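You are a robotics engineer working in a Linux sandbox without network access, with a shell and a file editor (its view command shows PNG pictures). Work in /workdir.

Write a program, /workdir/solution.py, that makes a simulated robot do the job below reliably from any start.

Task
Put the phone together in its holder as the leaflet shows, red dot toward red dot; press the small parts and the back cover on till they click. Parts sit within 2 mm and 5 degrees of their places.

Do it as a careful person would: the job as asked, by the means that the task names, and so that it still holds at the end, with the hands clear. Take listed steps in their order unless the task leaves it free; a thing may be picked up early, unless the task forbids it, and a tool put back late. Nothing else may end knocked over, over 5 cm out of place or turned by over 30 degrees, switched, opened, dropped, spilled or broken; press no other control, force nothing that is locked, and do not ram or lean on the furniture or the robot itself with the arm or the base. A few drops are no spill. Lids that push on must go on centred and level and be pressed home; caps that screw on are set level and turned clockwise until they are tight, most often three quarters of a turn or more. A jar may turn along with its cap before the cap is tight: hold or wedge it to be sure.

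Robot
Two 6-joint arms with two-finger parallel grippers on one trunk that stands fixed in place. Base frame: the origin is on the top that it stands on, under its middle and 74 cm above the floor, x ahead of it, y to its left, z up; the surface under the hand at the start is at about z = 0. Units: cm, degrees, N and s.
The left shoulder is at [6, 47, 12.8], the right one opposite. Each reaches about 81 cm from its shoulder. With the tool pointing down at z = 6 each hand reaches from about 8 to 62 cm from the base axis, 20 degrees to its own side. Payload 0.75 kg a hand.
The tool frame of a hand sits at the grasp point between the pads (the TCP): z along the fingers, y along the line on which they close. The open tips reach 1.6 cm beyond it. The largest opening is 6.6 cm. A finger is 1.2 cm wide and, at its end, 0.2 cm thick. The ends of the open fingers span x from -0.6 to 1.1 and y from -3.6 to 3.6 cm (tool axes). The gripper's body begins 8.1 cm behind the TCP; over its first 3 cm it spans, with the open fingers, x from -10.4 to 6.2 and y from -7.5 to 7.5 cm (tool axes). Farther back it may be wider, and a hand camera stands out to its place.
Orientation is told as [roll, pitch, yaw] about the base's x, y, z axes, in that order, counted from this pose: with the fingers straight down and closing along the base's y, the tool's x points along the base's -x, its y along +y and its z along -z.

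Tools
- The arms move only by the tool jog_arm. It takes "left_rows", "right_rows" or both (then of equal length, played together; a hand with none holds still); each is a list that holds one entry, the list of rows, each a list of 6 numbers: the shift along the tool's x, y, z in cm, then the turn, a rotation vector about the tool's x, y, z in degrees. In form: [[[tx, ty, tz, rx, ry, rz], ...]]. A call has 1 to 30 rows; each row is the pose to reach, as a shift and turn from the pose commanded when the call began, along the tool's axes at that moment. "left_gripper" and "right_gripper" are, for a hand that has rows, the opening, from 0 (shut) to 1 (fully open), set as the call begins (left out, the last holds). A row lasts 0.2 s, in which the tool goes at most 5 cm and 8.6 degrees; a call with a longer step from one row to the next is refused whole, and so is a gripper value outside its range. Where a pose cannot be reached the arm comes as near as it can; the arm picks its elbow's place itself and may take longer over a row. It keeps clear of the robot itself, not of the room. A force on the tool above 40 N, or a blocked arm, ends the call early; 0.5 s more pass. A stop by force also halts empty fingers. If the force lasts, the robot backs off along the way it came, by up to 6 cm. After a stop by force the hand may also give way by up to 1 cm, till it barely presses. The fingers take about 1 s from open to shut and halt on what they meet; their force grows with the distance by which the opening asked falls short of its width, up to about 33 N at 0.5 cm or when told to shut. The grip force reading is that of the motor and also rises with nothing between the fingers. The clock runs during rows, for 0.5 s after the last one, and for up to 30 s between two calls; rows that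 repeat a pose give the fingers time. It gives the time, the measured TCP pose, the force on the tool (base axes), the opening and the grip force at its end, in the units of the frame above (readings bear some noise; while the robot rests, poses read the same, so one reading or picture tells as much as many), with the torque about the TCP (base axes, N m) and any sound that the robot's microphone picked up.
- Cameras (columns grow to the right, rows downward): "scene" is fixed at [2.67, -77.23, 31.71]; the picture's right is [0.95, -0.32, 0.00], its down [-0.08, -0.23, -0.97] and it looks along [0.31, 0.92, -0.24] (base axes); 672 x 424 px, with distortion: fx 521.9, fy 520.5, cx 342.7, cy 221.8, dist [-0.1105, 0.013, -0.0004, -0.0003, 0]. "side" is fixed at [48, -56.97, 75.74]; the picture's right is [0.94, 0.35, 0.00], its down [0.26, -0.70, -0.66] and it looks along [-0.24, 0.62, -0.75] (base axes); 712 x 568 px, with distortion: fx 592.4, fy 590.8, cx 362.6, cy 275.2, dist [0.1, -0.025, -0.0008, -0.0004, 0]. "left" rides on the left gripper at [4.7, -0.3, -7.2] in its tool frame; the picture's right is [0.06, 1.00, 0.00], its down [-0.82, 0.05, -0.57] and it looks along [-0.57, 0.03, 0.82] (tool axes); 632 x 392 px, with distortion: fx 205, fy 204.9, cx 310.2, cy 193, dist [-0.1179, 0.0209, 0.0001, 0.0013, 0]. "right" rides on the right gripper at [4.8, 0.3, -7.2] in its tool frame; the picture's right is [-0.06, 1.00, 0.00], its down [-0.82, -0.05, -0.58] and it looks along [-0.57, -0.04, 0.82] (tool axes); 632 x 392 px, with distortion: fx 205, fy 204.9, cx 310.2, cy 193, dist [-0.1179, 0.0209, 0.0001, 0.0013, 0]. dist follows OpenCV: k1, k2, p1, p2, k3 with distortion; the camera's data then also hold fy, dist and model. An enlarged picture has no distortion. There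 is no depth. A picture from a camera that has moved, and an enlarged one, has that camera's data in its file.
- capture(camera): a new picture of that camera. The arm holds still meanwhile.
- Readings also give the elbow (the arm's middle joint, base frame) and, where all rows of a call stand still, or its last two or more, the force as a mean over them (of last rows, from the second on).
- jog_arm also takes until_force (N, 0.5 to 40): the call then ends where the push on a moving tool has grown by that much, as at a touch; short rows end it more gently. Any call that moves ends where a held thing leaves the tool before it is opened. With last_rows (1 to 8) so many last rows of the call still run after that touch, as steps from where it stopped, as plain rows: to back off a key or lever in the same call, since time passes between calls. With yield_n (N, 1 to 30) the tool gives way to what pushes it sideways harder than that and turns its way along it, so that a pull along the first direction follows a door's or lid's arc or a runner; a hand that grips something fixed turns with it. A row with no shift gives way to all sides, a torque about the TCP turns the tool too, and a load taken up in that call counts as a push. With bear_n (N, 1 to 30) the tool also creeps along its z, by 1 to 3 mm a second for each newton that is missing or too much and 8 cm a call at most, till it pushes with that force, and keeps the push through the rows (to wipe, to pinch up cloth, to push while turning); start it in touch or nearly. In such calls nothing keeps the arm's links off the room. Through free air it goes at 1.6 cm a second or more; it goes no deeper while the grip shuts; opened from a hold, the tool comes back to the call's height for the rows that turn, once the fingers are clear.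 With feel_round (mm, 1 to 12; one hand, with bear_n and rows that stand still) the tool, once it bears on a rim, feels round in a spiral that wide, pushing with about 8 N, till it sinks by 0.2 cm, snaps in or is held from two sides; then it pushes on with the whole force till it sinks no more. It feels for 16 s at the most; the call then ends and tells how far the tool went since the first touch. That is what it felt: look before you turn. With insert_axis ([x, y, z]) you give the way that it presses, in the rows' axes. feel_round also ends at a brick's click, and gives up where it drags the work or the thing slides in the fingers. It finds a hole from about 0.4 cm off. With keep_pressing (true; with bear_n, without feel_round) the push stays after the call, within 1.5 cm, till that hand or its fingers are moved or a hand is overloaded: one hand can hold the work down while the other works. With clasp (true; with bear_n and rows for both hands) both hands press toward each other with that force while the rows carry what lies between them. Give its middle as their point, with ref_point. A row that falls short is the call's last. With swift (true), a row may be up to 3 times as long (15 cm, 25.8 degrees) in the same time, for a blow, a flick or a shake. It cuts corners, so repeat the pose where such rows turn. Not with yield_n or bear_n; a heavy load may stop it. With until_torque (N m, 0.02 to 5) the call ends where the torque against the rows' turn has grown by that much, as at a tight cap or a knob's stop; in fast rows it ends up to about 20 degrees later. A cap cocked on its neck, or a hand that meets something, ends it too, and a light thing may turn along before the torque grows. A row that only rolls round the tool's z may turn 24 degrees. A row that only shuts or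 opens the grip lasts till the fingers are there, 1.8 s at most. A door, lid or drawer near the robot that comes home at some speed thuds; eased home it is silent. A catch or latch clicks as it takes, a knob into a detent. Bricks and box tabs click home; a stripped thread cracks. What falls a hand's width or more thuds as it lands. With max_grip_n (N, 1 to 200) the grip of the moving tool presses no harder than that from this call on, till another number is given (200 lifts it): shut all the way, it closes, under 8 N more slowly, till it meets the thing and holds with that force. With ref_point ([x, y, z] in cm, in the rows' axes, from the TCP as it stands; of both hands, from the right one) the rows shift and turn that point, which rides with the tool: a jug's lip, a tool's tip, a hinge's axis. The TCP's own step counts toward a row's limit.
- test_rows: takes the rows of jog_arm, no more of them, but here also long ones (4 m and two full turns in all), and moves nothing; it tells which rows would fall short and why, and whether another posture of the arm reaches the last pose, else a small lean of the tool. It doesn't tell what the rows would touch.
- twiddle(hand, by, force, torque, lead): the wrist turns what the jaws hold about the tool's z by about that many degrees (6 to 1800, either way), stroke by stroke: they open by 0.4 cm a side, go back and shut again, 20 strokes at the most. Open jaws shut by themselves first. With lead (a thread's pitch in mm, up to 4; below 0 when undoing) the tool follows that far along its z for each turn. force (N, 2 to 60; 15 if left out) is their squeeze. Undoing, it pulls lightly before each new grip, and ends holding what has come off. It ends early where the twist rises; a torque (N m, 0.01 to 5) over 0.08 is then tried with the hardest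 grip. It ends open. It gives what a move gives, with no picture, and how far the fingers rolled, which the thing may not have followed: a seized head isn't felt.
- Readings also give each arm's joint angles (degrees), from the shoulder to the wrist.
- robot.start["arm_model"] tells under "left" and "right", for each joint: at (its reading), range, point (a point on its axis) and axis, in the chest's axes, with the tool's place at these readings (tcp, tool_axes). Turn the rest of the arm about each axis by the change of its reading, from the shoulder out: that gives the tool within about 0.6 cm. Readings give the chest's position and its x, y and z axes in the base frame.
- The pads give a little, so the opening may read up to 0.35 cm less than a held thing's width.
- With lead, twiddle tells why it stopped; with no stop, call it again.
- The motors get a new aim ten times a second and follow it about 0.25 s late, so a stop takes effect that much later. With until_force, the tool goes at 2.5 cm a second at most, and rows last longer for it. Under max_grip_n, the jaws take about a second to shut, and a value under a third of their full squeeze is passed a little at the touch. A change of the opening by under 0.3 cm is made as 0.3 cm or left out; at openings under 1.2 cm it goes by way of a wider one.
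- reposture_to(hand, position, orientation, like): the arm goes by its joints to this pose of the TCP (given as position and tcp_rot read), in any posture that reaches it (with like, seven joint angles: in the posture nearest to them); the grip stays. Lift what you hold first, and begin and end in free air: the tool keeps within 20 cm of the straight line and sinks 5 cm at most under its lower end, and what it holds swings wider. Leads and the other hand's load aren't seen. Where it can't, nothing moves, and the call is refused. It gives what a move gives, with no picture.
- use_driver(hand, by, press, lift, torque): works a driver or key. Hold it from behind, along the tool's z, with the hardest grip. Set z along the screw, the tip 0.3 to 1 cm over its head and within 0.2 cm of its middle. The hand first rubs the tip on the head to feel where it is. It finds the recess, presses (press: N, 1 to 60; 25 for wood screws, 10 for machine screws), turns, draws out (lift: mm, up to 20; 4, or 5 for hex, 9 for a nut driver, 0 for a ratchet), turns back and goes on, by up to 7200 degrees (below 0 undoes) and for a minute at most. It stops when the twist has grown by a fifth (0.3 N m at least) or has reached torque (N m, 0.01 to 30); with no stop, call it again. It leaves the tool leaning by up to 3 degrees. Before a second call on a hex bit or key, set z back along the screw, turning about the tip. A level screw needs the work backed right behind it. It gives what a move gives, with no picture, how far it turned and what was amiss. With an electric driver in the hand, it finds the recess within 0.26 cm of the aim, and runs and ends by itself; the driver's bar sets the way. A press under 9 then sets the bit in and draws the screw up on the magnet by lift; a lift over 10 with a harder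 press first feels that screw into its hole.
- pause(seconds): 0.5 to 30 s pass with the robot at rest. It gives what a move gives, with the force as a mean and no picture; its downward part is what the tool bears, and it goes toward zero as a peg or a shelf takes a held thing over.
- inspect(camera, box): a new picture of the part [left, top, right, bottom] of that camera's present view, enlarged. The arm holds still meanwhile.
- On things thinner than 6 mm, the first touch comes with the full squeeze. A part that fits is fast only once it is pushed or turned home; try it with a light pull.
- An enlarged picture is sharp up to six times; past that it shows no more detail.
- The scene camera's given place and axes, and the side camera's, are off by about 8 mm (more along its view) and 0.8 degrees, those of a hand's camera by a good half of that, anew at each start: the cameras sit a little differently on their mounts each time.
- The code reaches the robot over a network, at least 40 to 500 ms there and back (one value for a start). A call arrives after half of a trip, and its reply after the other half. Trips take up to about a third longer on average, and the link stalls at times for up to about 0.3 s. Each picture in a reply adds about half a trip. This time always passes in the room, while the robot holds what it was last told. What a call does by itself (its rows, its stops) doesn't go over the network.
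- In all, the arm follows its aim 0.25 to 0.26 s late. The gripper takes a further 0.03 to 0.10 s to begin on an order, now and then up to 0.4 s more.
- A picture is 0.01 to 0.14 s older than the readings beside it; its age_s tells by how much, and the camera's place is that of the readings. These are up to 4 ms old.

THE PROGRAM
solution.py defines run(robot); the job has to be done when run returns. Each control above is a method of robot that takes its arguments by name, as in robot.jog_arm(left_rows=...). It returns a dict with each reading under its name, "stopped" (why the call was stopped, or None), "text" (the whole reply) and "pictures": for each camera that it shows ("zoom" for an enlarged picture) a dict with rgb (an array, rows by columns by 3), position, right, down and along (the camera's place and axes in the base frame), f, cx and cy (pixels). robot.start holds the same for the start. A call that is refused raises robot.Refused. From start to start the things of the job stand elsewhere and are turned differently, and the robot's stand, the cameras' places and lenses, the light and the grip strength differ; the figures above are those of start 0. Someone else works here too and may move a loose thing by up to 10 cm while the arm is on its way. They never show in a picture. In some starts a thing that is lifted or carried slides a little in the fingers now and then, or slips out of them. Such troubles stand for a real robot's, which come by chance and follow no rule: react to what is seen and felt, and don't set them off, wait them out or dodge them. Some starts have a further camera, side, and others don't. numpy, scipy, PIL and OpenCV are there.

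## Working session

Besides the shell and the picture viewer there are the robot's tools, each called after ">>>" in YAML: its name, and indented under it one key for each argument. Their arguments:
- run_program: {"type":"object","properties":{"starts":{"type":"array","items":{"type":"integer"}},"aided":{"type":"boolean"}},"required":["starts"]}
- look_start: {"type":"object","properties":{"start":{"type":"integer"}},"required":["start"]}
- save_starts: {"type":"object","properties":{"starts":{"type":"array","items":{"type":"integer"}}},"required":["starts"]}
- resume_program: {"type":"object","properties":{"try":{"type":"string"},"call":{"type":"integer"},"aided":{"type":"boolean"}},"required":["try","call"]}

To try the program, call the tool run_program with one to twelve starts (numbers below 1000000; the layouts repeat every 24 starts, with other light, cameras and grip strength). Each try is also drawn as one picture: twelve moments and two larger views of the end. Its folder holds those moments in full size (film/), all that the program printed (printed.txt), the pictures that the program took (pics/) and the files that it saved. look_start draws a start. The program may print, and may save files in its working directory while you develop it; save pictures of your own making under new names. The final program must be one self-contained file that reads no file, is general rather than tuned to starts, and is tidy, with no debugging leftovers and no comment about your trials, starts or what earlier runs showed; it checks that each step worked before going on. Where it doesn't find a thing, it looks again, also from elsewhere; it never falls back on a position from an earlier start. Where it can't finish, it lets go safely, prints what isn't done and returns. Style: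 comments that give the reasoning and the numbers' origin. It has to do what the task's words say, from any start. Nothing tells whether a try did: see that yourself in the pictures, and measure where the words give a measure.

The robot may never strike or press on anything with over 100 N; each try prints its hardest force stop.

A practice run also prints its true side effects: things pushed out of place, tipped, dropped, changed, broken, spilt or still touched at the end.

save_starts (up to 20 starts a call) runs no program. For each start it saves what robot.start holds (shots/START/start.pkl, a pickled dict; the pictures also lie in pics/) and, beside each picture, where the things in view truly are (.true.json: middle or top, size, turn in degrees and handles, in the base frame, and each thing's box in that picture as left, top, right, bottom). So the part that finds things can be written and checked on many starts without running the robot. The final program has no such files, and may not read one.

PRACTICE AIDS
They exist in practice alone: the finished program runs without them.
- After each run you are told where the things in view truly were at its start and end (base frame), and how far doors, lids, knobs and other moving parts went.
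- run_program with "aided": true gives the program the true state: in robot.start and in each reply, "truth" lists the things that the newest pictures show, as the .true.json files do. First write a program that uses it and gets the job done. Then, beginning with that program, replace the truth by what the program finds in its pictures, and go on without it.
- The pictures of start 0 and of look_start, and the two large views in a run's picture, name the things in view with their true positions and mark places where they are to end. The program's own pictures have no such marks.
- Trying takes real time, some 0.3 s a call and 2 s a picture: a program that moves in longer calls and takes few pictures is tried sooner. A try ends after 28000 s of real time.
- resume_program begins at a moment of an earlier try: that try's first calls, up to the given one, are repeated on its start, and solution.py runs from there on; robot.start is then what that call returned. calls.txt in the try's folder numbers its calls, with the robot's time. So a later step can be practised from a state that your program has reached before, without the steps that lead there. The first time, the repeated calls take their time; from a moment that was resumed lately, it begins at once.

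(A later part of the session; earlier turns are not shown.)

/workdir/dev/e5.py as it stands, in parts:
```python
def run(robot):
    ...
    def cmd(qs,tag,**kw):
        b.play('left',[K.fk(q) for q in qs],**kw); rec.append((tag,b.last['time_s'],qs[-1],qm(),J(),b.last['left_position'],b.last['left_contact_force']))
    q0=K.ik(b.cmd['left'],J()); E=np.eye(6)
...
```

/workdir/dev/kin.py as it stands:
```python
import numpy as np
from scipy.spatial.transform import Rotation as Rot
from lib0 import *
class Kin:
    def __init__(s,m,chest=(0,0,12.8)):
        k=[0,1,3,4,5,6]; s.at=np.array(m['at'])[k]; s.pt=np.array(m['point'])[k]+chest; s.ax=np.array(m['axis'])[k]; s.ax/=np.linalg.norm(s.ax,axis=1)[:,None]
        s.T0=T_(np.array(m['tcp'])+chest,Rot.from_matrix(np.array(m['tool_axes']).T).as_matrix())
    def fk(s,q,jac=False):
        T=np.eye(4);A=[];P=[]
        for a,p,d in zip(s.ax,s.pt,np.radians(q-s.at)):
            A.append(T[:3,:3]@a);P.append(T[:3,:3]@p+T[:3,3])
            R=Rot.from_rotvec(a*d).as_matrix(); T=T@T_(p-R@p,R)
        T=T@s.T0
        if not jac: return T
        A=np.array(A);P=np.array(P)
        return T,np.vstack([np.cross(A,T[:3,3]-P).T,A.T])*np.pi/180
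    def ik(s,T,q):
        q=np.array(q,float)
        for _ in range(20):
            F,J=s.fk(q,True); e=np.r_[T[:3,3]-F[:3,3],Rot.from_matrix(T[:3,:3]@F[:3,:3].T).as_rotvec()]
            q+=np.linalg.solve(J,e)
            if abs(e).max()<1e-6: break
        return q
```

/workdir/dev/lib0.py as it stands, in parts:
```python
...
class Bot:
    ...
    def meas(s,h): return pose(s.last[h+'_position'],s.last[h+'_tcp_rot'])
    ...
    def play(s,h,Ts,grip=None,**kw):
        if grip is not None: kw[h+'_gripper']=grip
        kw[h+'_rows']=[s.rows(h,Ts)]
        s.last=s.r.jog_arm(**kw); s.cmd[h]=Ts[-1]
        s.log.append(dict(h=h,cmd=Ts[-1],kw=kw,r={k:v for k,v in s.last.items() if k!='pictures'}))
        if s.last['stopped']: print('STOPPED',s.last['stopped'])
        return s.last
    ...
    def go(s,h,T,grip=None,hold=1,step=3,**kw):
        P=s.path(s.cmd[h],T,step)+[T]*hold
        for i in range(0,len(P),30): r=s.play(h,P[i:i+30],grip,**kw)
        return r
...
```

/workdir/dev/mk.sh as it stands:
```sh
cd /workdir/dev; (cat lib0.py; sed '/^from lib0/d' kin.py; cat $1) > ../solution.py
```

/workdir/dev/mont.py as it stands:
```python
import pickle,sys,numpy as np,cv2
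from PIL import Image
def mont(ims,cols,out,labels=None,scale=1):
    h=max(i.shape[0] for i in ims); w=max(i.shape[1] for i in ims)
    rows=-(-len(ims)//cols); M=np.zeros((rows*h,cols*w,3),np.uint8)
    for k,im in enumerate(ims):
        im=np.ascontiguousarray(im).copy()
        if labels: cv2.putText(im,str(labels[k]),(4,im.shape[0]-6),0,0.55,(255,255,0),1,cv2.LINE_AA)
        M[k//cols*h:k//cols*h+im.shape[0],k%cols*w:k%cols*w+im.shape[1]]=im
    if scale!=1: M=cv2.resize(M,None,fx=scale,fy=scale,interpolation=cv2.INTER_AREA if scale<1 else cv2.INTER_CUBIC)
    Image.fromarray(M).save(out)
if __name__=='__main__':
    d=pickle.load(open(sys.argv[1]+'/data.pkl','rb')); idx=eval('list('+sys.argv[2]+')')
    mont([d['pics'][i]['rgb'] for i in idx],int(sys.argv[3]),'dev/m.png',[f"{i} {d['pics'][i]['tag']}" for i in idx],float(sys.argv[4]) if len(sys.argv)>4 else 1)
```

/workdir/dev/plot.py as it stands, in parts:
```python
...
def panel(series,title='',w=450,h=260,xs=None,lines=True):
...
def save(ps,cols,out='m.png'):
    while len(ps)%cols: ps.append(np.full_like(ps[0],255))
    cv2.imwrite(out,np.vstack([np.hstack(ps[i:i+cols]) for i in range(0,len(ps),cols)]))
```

View /workdir/dev/m.png

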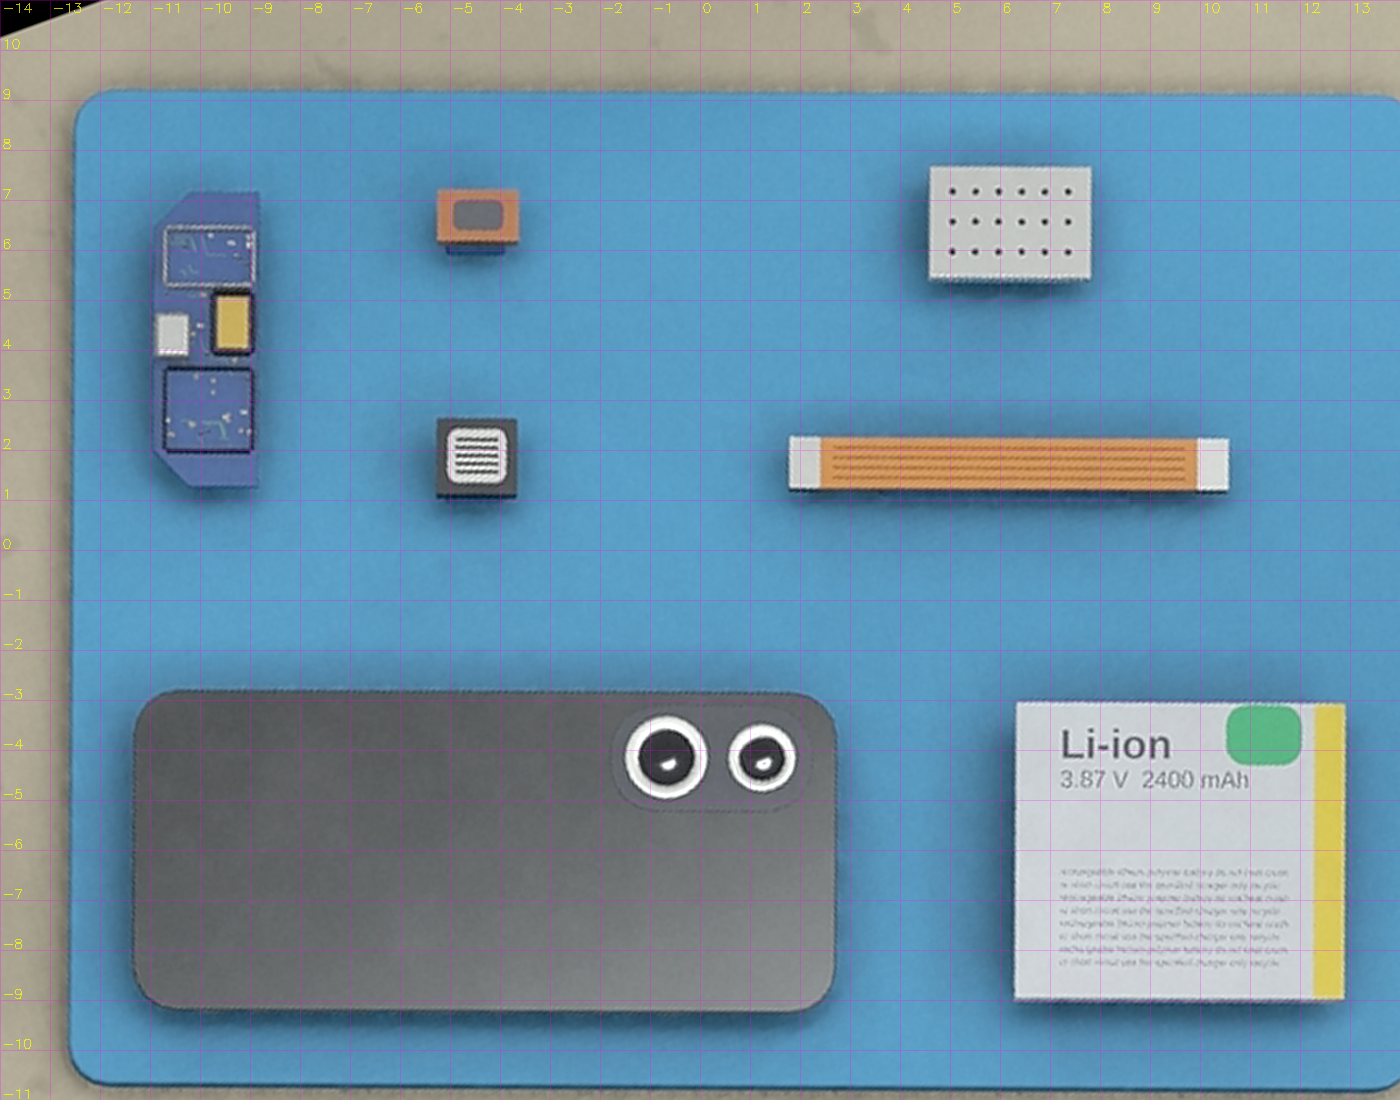

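```bash
mkdir -p /workdir/dev/src; cd /workdir/dev; cat > src/a_geom.py <<'E'
import cv2
import numpy as np
from scipy.optimize import least_squares
from scipy.spatial.transform import Rotation

inv = np.linalg.inv


# ---------------------------------------------------------------- poses (4 x 4, cm, degrees)

def pose(x=0.0, y=0.0, z=0.0, yaw=0.0):
    """A level pose."""
    return twist([x, y, z, 0, 0, yaw])


def twist(v):
    """The pose of a shift (cm) and a rotation vector (degrees)."""
    T = np.eye(4)
    T[:3, :3] = cv2.Rodrigues(np.radians(np.asarray(v[3:], float)))[0]
    T[:3, 3] = v[:3]
    return T


def untwist(T):
    return np.r_[T[:3, 3], Rotation.from_matrix(T[:3, :3]).as_rotvec(degrees=True)]


def frame_of(position, axes):
    """A pose from a place and three axes, which the readings give rounded."""
    T = np.eye(4)
    T[:3, :3] = Rotation.from_matrix(np.array(axes, float).T).as_matrix()
    T[:3, 3] = position
    return T


def apply(T, points):
    return np.asarray(points, float) @ T[:3, :3].T + T[:3, 3]


def yaw_of(T):
    return np.degrees(np.arctan2(T[1, 0], T[0, 0]))


def tilt_of(T):
    return np.degrees(np.arccos(min(1.0, abs(T[2, 2]))))


def wrap(angle, period=360):
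    return (angle + period / 2) % period - period / 2


# A hand with its fingers straight down and closing along y.
DOWN = np.diag([-1.0, 1.0, -1.0, 1.0])
E
cat > src/b_edges.py <<'E'


# ---------------------------------------------------------------- edge models

# How the inside of an outline differs from its outside, as a direction in RGB. Only the sign along
# this direction is used, so the light's brightness and colour do not matter. ANY takes every step.
BLUE = np.array([-1.0, 0.0, 1.0]) / np.sqrt(2)
LIGHT = np.ones(3) / np.sqrt(3)
RED = np.array([2.0, -1.0, -1.0]) / np.sqrt(6)
GREEN = np.array([-1.0, 2.0, -1.0]) / np.sqrt(6)
WARM, DARK, ANY = -BLUE, -LIGHT, np.zeros(3)


class Outline:
    """A rectangle with round corners (a circle where they meet), as points on its edge.

    z is one height, or (foot, top) for an upright side: of such a side the camera sees the foot
    against the background where it faces the camera, and the top elsewhere.
    """

    def __init__(self, x, y, length, width, radius, z, contrast, step=0.1, corners=True):
        a, b = length / 2 - radius, width / 2 - radius
        spots, normals = [], []
        for k, (cx, cy, run) in enumerate([(a, b, b), (-a, b, a), (-a, -b, b), (a, -b, a)]):
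            n = np.array([np.cos(k * np.pi / 2), np.sin(k * np.pi / 2)])
            for s in self.spread(2 * run, step):
                spots.append([cx, cy] + radius * n + 2 * run * s * np.array([n[1], -n[0]]))
                normals.append(n)
            for s in self.spread(radius * np.pi / 2 if corners else 0, step):
                n = np.array([np.cos((k + s) * np.pi / 2), np.sin((k + s) * np.pi / 2)])
                spots.append([cx, cy] + radius * n)
                normals.append(n)
        spots, count = np.array(spots) + [x, y], len(spots)
        self.foot = np.c_[spots, np.full(count, np.min(z))]
        self.top = np.c_[spots, np.full(count, np.max(z))]
        self.normal = np.c_[normals, np.zeros(count)]
        self.contrast = np.tile(contrast, (count, 1))

    @staticmethod
    def spread(length, step):
        count = int(np.ceil(length / step - 0.05))
        return (np.arange(count) + 0.5) / max(count, 1)


class Shape:
    """A rigid thing: its outlines, and boxes (x, y, length, width, foot, top) that hide others."""

    FIELDS = ("foot", "top", "normal", "contrast")

    def __init__(self, outlines, boxes=()):
        for name in self.FIELDS:
            setattr(self, name, np.vstack([getattr(o, name) for o in outlines]))
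        self.boxes = [(np.array([x - a / 2, y - b / 2, z0]), np.array([x + a / 2, y + b / 2, z1]))
                      for x, y, a, b, z0, z1 in boxes]

    def hides(self, eye, points, margin=0.0):
        """Which points lie behind a box, seen from eye; all in this shape's own frame."""
        hidden = np.zeros(len(points), bool)
        ray = eye - points
        ray[np.abs(ray) < 1e-9] = 1e-9
        grow = np.array([margin, margin, 0.0]) - 0.015  # a box does not hide its own edges
        for low, high in self.boxes:
            t0, t1 = (low - grow - points) / ray, (high + grow - points) / ray
            enter, leave = np.minimum(t0, t1).max(1), np.maximum(t0, t1).min(1)
            hidden |= (enter < leave) & (leave > 0) & (enter < 1)
        return hidden


# ---------------------------------------------------------------- pictures

class View:
    """An enlarged picture, which has no distortion. Poses here are in the camera's frame."""

    def __init__(self, picture):
        self.rgb = np.asarray(picture["rgb"])[..., :3].astype(np.float32)
        self.f, self.centre = picture["f"], np.array([picture["cx"], picture["cy"]])
        self.read = frame_of(picture["position"], [picture[k] for k in ("right", "down", "along")])
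        self.size = np.array(self.rgb.shape[1::-1])
        self.masked = np.zeros(self.rgb.shape[:2], np.uint8)

    def project(self, points):
        return self.centre + self.f * points[..., :2] / np.maximum(points[..., 2:], 0.1)

    def rays(self, pixels):
        flat = (np.asarray(pixels, float) - self.centre) / self.f
        return np.concatenate([flat, np.ones(flat.shape[:-1] + (1,))], -1)

    def colours(self, pixels):
        pixels = pixels.astype(np.float32)
        return cv2.remap(self.rgb, pixels[..., 0], pixels[..., 1], cv2.INTER_LINEAR,
                         borderMode=cv2.BORDER_REPLICATE)

    def free(self, pixels):
        """Which pixels lie in the picture and not on the fingers."""
        inside = ((pixels > 3) & (pixels < self.size - 4)).all(-1)
        u, v = np.moveaxis(np.where(inside[..., None], pixels, 0).round().astype(int), -1, 0)
        return inside & (self.masked[v, u] == 0)

    def edges(self, bodies, others=()):
        """The visible edge points of (shape, pose) pairs: place, direction and contrast."""
        found = []
        for shape, T in bodies:
            facing = ((inv(T)[:3, 3] - shape.top) * shape.normal).sum(1) > 0
            points = apply(T, np.where(facing[:, None], shape.foot, shape.top))
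            keep = self.free(self.project(points)) & (points[:, 2] > 1)
            for other, U in [*bodies, *others]:
                own = other is shape and U is T
                W = inv(U)
                keep[keep] = ~other.hides(W[:3, 3], apply(W, points[keep]), 0 if own else 0.04)
            along = np.cross([0, 0, 1.0], shape.normal) @ T[:3, :3].T
            found.append((points[keep], along[keep], shape.contrast[keep]))
        return [np.vstack(column) for column in zip(*found)]

    def across(self, points, along):
        """The pixels of edge points and their outward normals in the picture."""
        pixels = self.project(points)
        step = self.project(points + 0.01 * along) - pixels
        step /= np.linalg.norm(step, axis=1, keepdims=True) + 1e-12
        return pixels, np.c_[-step[:, 1], step[:, 0]]

    def steps(self, pixels, normals, contrast, reach):
        """Where within reach (pixels) along each normal the colour steps most, and how strongly."""
        offsets = np.arange(-reach - 2.5, reach + 2.6, 0.5)
        line = pixels[:, None] + offsets[:, None] * normals[:, None]
        side = np.c_[normals[:, 1], -normals[:, 0]][:, None]
        profile = sum(self.colours(line + s * side) for s in (-1.2, 0, 1.2)) / 3
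        fall = (profile[:, :-4] + profile[:, 1:-3] - profile[:, 3:-1] - profile[:, 4:]) / 2
        strength = np.where(contrast.any(1)[:, None], np.einsum("nkc,nc->nk", fall, contrast),
                            np.linalg.norm(fall, axis=2))
        offsets, middle = offsets[3:-3], strength[:, 1:-1]
        peak = (middle >= strength[:, :-2]) & (middle > strength[:, 2:]) & self.free(line[:, 3:-3])
        worth = np.where(peak, np.sqrt(np.maximum(middle, 0)), 0)
        best = (worth * np.exp(-0.5 * (offsets / reach) ** 2)).argmax(1)
        row = np.arange(len(best))
        left, mid, right = (strength[row, best + i] for i in range(3))
        fine = 0.25 * (left - right) / np.minimum(left - 2 * mid + right, -1e-6)
        return offsets[best] + np.clip(fine, -0.5, 0.5), worth[row, best] ** 2

    def slopes(self, points, normals, pivot):
        """Pixels moved along the normals for each cm and degree of a twist about pivot."""
        depth = points[:, 2:]
        pull = self.f / depth * np.c_[normals, -(normals * points[:, :2]).sum(1) / depth[:, 0]]
        turn = np.radians(np.cross(points - pivot[:3, 3], pull))
        return np.c_[pull @ pivot[:3, :3], turn @ pivot[:3, :3]]

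    def fit(self, bodies, pivot, spread, reaches, others=()):
        """Moves the bodies as one onto the picture's edges.

        spread holds the doubt (3 in cm, 3 in degrees) about the given poses in the frame pivot, and
        reaches the search widths in pixels, coarse to fine. Returns the move, in the camera's
        frame, and the share of the visible edge points that were found within a pixel.
        """
        move, prior = np.eye(4), np.diag(1 / np.square(spread))
        for reach in reaches:
            moved = [(shape, move @ T) for shape, T in bodies]
            points, along, contrast = self.edges(moved, others)
            if len(points) < 12:
                return np.eye(4), 0.0
            pixels, normals = self.across(points, along)
            offset, strength = self.steps(pixels, normals, contrast, reach)
            J = self.slopes(points, normals, move @ pivot)
            so_far = untwist(inv(pivot) @ move @ pivot)
            # Neighbouring points share their errors, so each counts for less than it scatters.
            trust = np.clip((strength - NOISE) / (3 * NOISE), 0, 1) / max(0.7, reach / 4) ** 2
            change = np.zeros(6)
            for width in np.geomspace(1.5 * reach, max(1.0, reach / 3), 5):
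                w = trust * np.maximum(0, 1 - ((offset - J @ change) / width) ** 2) ** 2
                change = np.linalg.solve(J.T @ (w[:, None] * J) + prior,
                                         J.T @ (w * offset) - prior @ so_far)
            move = move @ pivot @ twist(change) @ inv(pivot)
        found = (np.abs(offset - J @ change) < 1.0) & (strength > NOISE)
        return move, found.mean()


NOISE = 6.0  # grey levels: steps below this are grain
E
cat > cal_tab.py <<'E'
# name: list of [x,y,l,w,r,zfoot,ztop,contrast,step,corners,label]; z=0 is the pedestal's top (table for sites)
def O(label,x,y,l,w,r,z,c,step=.1,corners=True,free='',):
    z0,z1=(z,z) if not isinstance(z,tuple) else z
    return dict(label=label,v=[x,y,l,w,r,z0,z1],flat=not isinstance(z,tuple),c=c,step=step,corners=corners,free=free)
def C(label,x,y,d,z,c,step=.1,free=''): return O(label,x,y,d,d,d/2,z,c,step,True,free)
TAB={
'holder':[O('pad',0,0,15.4,7.8,.06,(.6,2.0),'BLUE',.3,False,'lw01'),C('dot',8.6,0,1.3,.6,'RED',.15,'xd1'),
          *[C('hex',sx*8.7,sy*4.3,.33,.62,'DARK',.1,'xy1') for sx in(1,-1) for sy in(1,-1)],
          *[O('stop',sx*4.83,sy*3.55,1.8,.6,0,2.0,'WARM',.15,False,'xylw') for sx in(1,-1) for sy in(1,-1)],
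          *[O('end',sx*7.35,0,.6,3.6,0,2.0,'WARM',.15,False,'xlw') for sx in(1,-1)]],
'lboard':[O('out',0,0,21,20,.8,(0,.4),'BLUE',.5,True,'r1')],
'rboard':[O('out',0,0,27,20,.8,(0,.4),'BLUE',.5,True,'r')],
'frame':[O('out',0,0,14,6.4,.9,(0,.85),'DARK',.25,True,'lwr01'),O('patch',-1,0,5,4.2,0,.2,'DARK',.2,True,'xlw1'),C('dot',4.7,0,1.3,.2,'RED',.15,'xd1'),
         O('floor',0,0,13.6,6,.7,.2,'LIGHT',.25,True,'lwr1'),O('rib1',-4.5,0,.24,5.6,0,(.2,.5),'DARK',.25,False,'xl1'),O('rib2',2.35,0,.24,5.6,0,(.2,.5),'DARK',.25,False,'xl1')],
'main':[O('out',0,0,4.3,5.9,.7,(0,.1),'ANY',.15,False,'lw01'),O('chip1',-1.03,-1.6,1.3,1.3,0,.25,'DARK',.1,True,'xylw1'),O('chip2',.29,-1.3,.9,.9,0,.25,'DARK',.1,True,'xylw1'),
        O('gold',-1.66,.32,.6,1.0,0,.12,'WARM',.1,True,'xylw1'),O('boss',-.38,-1.59,3,2,0,(.1,.15),'ANY',.15,True,'xylw')],
'charge':[O('out',0,0,2.1,5.9,.7,(0,.1),'ANY',.15,False,'lw01'),O('gold',.52,.31,.6,1.0,0,.12,'WARM',.1,True,'xylw1'),O('usb',-.69,.08,.64,.84,.1,(.1,.35),'WARM',.1,False,'xylw1')],
'lcam':[O('top',0,0,1.6,1.6,0,.3,'ANY',.1,True,'lw1'),C('lens',0,0,1.2,(.3,.4),'DARK',.1,'d01')],
'scam':[O('top',0,0,1.3,1.3,0,.3,'ANY',.1,True,'lw1'),C('lens',0,0,.98,(.3,.4),'DARK',.1,'d01')],
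'motor':[O('top',0,0,1.6,1.0,0,.3,'RED',.1,True,'lw1'),O('mark',0,0,1,.6,.2,.31,'-RED',.1,True,'lwr1')],
'speaker':[O('out',0,0,1.6,1.5,0,(0,.35),'DARK',.1,True,'lw01'),O('mark',0,0,1.2,1.1,.2,.36,'LIGHT',.1,True,'lwr1')],
'shield':[O('out',0,0,3.2,2.2,0,(-.1,.12),'ANY',.1,True,'lw01'),*[C('hole',x,y,.14,.12,'DARK',.06,'xy1') for x in(-1.15,-.69,-.23,.23,.69,1.15) for y in(-.6,0,.6)]],
'strip':[O('orange',0,0,7.5,1,0,.08,'WARM',.1,True,'lw1'),O('out',0,0,8.7,1,0,.08,'ANY',.1,True,'lw1')],
'battery':[O('out',0,0,6.5,5.9,0,.4,'ANY',.2,True,'lw1'),O('band',2.95,0,.6,5.9,0,.4,'WARM',.2,True,'xlw1'),O('green',1.65,2.3,1.5,1.2,.45,.4,'GREEN',.1,True,'xylwr1')],
'cover':[O('out',0,0,14,6.4,.9,(0,.1),'DARK',.25,True,'lwr01'),C('ring1',3.62,1.88,1.64,.2,'LIGHT',.1,'xyd1'),C('lens1',3.62,1.88,1.1,.2,'DARK',.1,'xyd1'),C('ring2',5.53,1.88,1.36,.2,'LIGHT',.1,'xyd1'),C('lens2',5.53,1.88,.9,.2,'DARK',.1,'xyd1')],
}
BOX={'holder':[(0,0,15.4,7.8,.6,2.0)]+[(sx*4.83,sy*3.55,1.6,.4,2,2.35) for sx in(1,-1) for sy in(1,-1)]+[(sx*7.35,0,.4,3.4,2,2.35) for sx in(1,-1)],
 'frame':[(0,s*3.1,12.4,.2,0,.85) for s in(1,-1)]+[(s*6.9,0,.2,4.8,0,.85) for s in(1,-1)],
 'main':[(0,0,4.3,5.9,0,.1)],'charge':[(0,0,2.1,5.9,0,.1)],'battery':[(0,0,6.5,5.9,0,.39)],'cover':[(0,0,13.4,5.8,0,.1)]}
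SLOT={'frame':('lboard',0,-5.2),'main':('lboard',-6.57,4.8),'lcam':('lboard',.98,4.8),'scam':('lboard',6.6,4.8),
 'charge':('rboard',-10.85,4.55),'speaker':('rboard',-5.4,2.2),'motor':('rboard',-5.42,7.0),'shield':('rboard',5.22,7.0),'strip':('rboard',5.22,2.2),'battery':('rboard',8.66,-5.55),'cover':('rboard',-5.15,-5.62)}
def shape_of(name,tab=None):
    outs=[]
    for o in (tab or TAB)[name]:
        v=o['v']; outs.append(Outline(*v[:5],(v[5],v[6]) if not o['flat'] else v[6],eval(o['c']),o['step'],o['corners']))
    return Shape(outs,BOX.get(name,()))
def draw(view,bodies,others=(),scale=1):
    im=np.clip(view.rgb,0,255).astype('u1').copy()
    if scale!=1: im=cv2.resize(im,None,fx=scale,fy=scale,interpolation=cv2.INTER_CUBIC)
    p,a,c=view.edges(bodies,others)
    if len(p):
        px,n=view.across(p,a); off,st=view.steps(px,n,c,3)
        for q,o,s in zip(px,off,st):
            q=(q+.5)*scale-.5
            cv2.circle(im,(int(q[0]*16),int(q[1]*16)),14,(0,255,0) if abs(o)<1 and s>NOISE else (255,0,255),-1,cv2.LINE_AA,4)
    return im
E
cat > t1.py <<'E'
import pickle,time
for f in('src/a_geom.py','src/b_edges.py','cal_tab.py'): exec(open(f).read())
from mont import mont
np.set_printoptions(precision=2,suppress=True,linewidth=200)
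d=pickle.load(open('../runs/006_start0/data.pkl','rb'))
S={n:shape_of(n) for n in TAB}
W={'lboard':pose(33.2,30.4,0,-79),'rboard':pose(30.3,-21.4,0,-84),'holder':pose(30.5,6,0,-88)}
for n,(b,x,y) in SLOT.items(): W[n]=W[b]@pose(x,y,1.4)
ims=[]
for i in[1,4,7,10,13,16,28,43,46]:
    v=View(d['pics'][i]); C=inv(v.read); t=time.time()
    site='holder' if i<9 else 'lboard' if i<27 else 'rboard'
    names=[site]+[n for n in SLOT if SLOT[n][0]==site]
    B=[(S[n],C@W[n]) for n in names]
    m,q=v.fit(B,np.eye(4),[1,1,1,4,4,4],[60,40,30,20,12,8,5,3,2])
    print(i,untwist(m),q,time.time()-t)
    ims.append(draw(v,[(s,m@T) for s,T in B]))
mont(ims,3,'m.png')
E
python3 t1.py
```

```text
1 [ 2.19 -1.39  2.34  4.88  0.22 -2.72] 0.16535433070866143 0.0625920295715332
4 [-0.96  0.71 -0.33 -1.68 -1.74 -3.88] 0.30994152046783624 0.027974605560302734
7 [ 0.92 -1.43  3.88 -0.09 -1.86 -3.8 ] 0.08100558659217877 0.04812502861022949
10 [ 0.02 -0.24 -0.62 -1.89  0.88 -5.8 ] 0.7862595419847328 0.0947122573852539
13 [ 0.27  0.34 -0.77  3.71  1.14 -5.66] 0.6368515205724508 0.07949638366699219
16 [ 0.13  0.12 -0.77  2.08  0.63 -6.39] 0.6077981651376146 0.06940793991088867
28 [-0.74 -0.29  0.5  -0.56  1.23  2.55] 0.6036745406824147 0.06382298469543457
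43 [-0.13 -0.2   0.33  0.83 -0.17  2.  ] 0.6783625730994152 0.08164381980895996
46 [-0.21  0.01  0.48  1.28 -0.32  1.54] 0.714622641509434 0.07029104232788086
```

```bash
cd /workdir/dev; cat > e6.py <<'E'
def run(robot):
    b=Bot(robot); rng=np.random.default_rng(0); rec=[]
    for h,P in(('left',[33,5,12]),('right',[25,-25,12])):
        K=Kin(robot.start['arm_model'][h])
        if h=='left': b.go('right',pose([30,-40,20],[0,0,0]))
        else: b.go('left',pose([30,40,20],[0,0,0]))
        b.go(h,pose(P,[0,0,0]),step=1)
        J=lambda:np.array(b.last[h+'_joint angles'])[[0,1,3,4,5,6]]
        qm=lambda:K.ik(b.meas(h),J())
        q0=qm(); B=np.array([.33,.9,.6,.2,.3,.3]); S=np.array([0,-.8,-.1,0,-.55,.2]); z=np.zeros(6)
        for i in range(220):
            q=qm(); z=.8*z+.6*rng.normal(size=6)
            u=q+S+np.clip(.7*z,-1.5,1.5)*B+.15*(q0-q); t=b.last['time_s']
            b.play(h,[K.fk(u)]); rec.append((h,b.last['time_s']-t,u,q,qm()))
    pickle.dump(rec,open('rec.pkl','wb'))
E
sh mk.sh e6.py
```

```text
(no output)
```

>>> run_program:
  starts: [0,5]

```text
start 0: the program ran to its end; ended at 424 s after 444 calls; force stops 0; side effects: none; picture: runs/012_start0/film.png
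truly, at the start (base frame, cm): phone frame middle [28.1, 29.3, 1.8], turned -79.0 degrees; main board middle [36.6, 37.7, 1.5], turned -79.0 degrees; charging board middle [33.8, -10.2, 1.6], turned -84.0 degrees; phone battery middle [25.6, -30.5, 1.6], turned -84.0 degrees; large camera middle [38.1, 30.3, 1.6], turned -79.0 degrees; small camera middle [39.1, 24.8, 1.6], turned -79.0 degrees; loudspeaker middle [32.0, -15.8, 1.6], turned -84.0 degrees; vibration motor middle [36.8, -15.3, 1.6], turned -84.0 degrees; board shield middle [37.8, -25.9, 1.4], turned -84.0 degrees; connector strip middle [33.0, -26.3, 1.3], turned -84.0 degrees; back cover middle [24.2, -16.8, 1.5], turned -84.0 degrees; blue parts board middle [30.3, -21.4, 0.7], turned -84.0 degrees; blue parts board middle [33.2, 30.4, 0.7], turned -79.0 degrees; leaflet middle [62.0, 4.0, 13.3], turned -87.0 degrees
truly, at the end (base frame, cm): phone frame middle [28.1, 29.3, 1.8], turned -79.0 degrees; main board middle [36.6, 37.7, 1.5], turned -79.0 degrees; charging board middle [33.8, -10.2, 1.6], turned -84.0 degrees; phone battery middle [25.6, -30.5, 1.6], turned -84.0 degrees; large camera middle [38.1, 30.3, 1.6], turned -79.0 degrees; small camera middle [39.1, 24.8, 1.6], turned -79.0 degrees; loudspeaker middle [32.0, -15.8, 1.6], turned -84.0 degrees; vibration motor middle [36.8, -15.3, 1.6], turned -84.0 degrees; board shield middle [37.8, -25.9, 1.4], turned -84.0 degrees; connector strip middle [33.0, -26.3, 1.3], turned -84.0 degrees; back cover middle [24.2, -16.8, 1.5], turned -84.0 degrees; blue parts board middle [30.3, -21.4, 0.7], turned -84.0 degrees; blue parts board middle [33.2, 30.4, 0.7], turned -79.0 degrees

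start 5: the program ran to its end; ended at 476 s after 444 calls; force stops 0; side effects: none; picture: runs/012_start5/film.png
truly, at the start (base frame, cm): phone frame middle [22.7, 25.7, 1.8], turned -90.0 degrees; main board middle [32.6, 32.3, 1.5], turned -90.0 degrees; charging board middle [24.7, -13.7, 1.6], turned -108.0 degrees; phone battery middle [8.9, -28.9, 1.6], turned -108.0 degrees; large camera middle [32.7, 24.7, 1.6], turned -90.0 degrees; small camera middle [32.7, 19.1, 1.6], turned -90.0 degrees; loudspeaker middle [20.7, -18.0, 1.6], turned -108.0 degrees; vibration motor middle [25.3, -19.5, 1.6], turned -108.0 degrees; board shield middle [22.0, -29.6, 1.4], turned -108.0 degrees; connector strip middle [17.4, -28.1, 1.3], turned -108.0 degrees; back cover middle [13.3, -15.8, 1.5], turned -108.0 degrees; blue parts board middle [27.9, 25.7, 0.7], turned -90.0 degrees; leaflet middle [52.9, -9.7, 13.3], turned -83.0 degrees; blue parts board middle [16.9, -22.5, 0.7], turned -108.0 degrees
truly, at the end (base frame, cm): phone frame middle [22.7, 25.7, 1.8], turned -90.0 degrees; main board middle [32.6, 32.3, 1.5], turned -90.0 degrees; charging board middle [24.7, -13.7, 1.6], turned -108.0 degrees; phone battery middle [8.9, -28.9, 1.6], turned -108.0 degrees; large camera middle [32.7, 24.7, 1.6], turned -90.0 degrees; small camera middle [32.7, 19.1, 1.6], turned -90.0 degrees; loudspeaker middle [20.7, -18.0, 1.6], turned -108.0 degrees; vibration motor middle [25.3, -19.5, 1.6], turned -108.0 degrees; board shield middle [22.0, -29.6, 1.4], turned -108.0 degrees; connector strip middle [17.4, -28.1, 1.3], turned -108.0 degrees; back cover middle [13.3, -15.8, 1.5], turned -108.0 degrees; blue parts board middle [16.9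, -22.5, 0.7], turned -108.0 degrees; blue parts board middle [27.9, 25.7, 0.7], turned -90.0 degrees; leaflet middle [52.9, -9.7, 13.3], turned -83.0 degrees
```

```bash
cd /workdir/dev; ls ../runs | tail -2; cat > a7.py <<'E'
import pickle,numpy as np,plot,glob
ps=[]
for run in sorted(glob.glob('../runs/01[23]*')):
  R=pickle.load(open(run+'/rec.pkl','rb'))
  for h in('left','right'):
    A=[r for r in R if r[0]==h]; X=np.array([r[2]-r[3] for r in A]); Y=np.array([r[4]-r[3] for r in A])
    print(run,h,np.mean([r[1] for r in A]))
    ps+=[plot.panel([Y[:,i]],f'{run[-6:]} {h} {i}',xs=X[:,i],lines=False,w=270,h=230) for i in range(6)]
plot.save(ps,6)
E
python3 a7.py
```

```text
012_start0
012_start5
../runs/012_start0 left 0.9272727272727272
../runs/012_start0 right 0.9322727272727273
../runs/012_start5 left 1.0536363636363637
../runs/012_start5 right 1.0468181818181819
```

```bash
cd /workdir; ls; ls dev src; cat src/a_geom.py; cat src/b_edges.py
```

```text
dev
pics
runs
shots
solution.py
start0
dev:
a2.py
a3.py
a3b.py
a4.py
a5.py
a6.py
a7.py
cal_tab.py
e1.py
e2.py
e3.py
e4.py
e5.py
e6.py
kin.py
leaf.png
lib0.py
m.png
m0.py
m0.txt
m1.py
mk.sh
mont.py
mont_left0.png
mont_left1.png
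mont_right0.png
mont_right1.png
mont_scene0.png
mont_scene1.png
mont_side0.png
mont_side1.png
plot.py
rect.py
src
t1.pyls: cannot access 'src': No such file or directory
cat: src/a_geom.py: No such file or directory
cat: src/b_edges.py: No such file or directory
```

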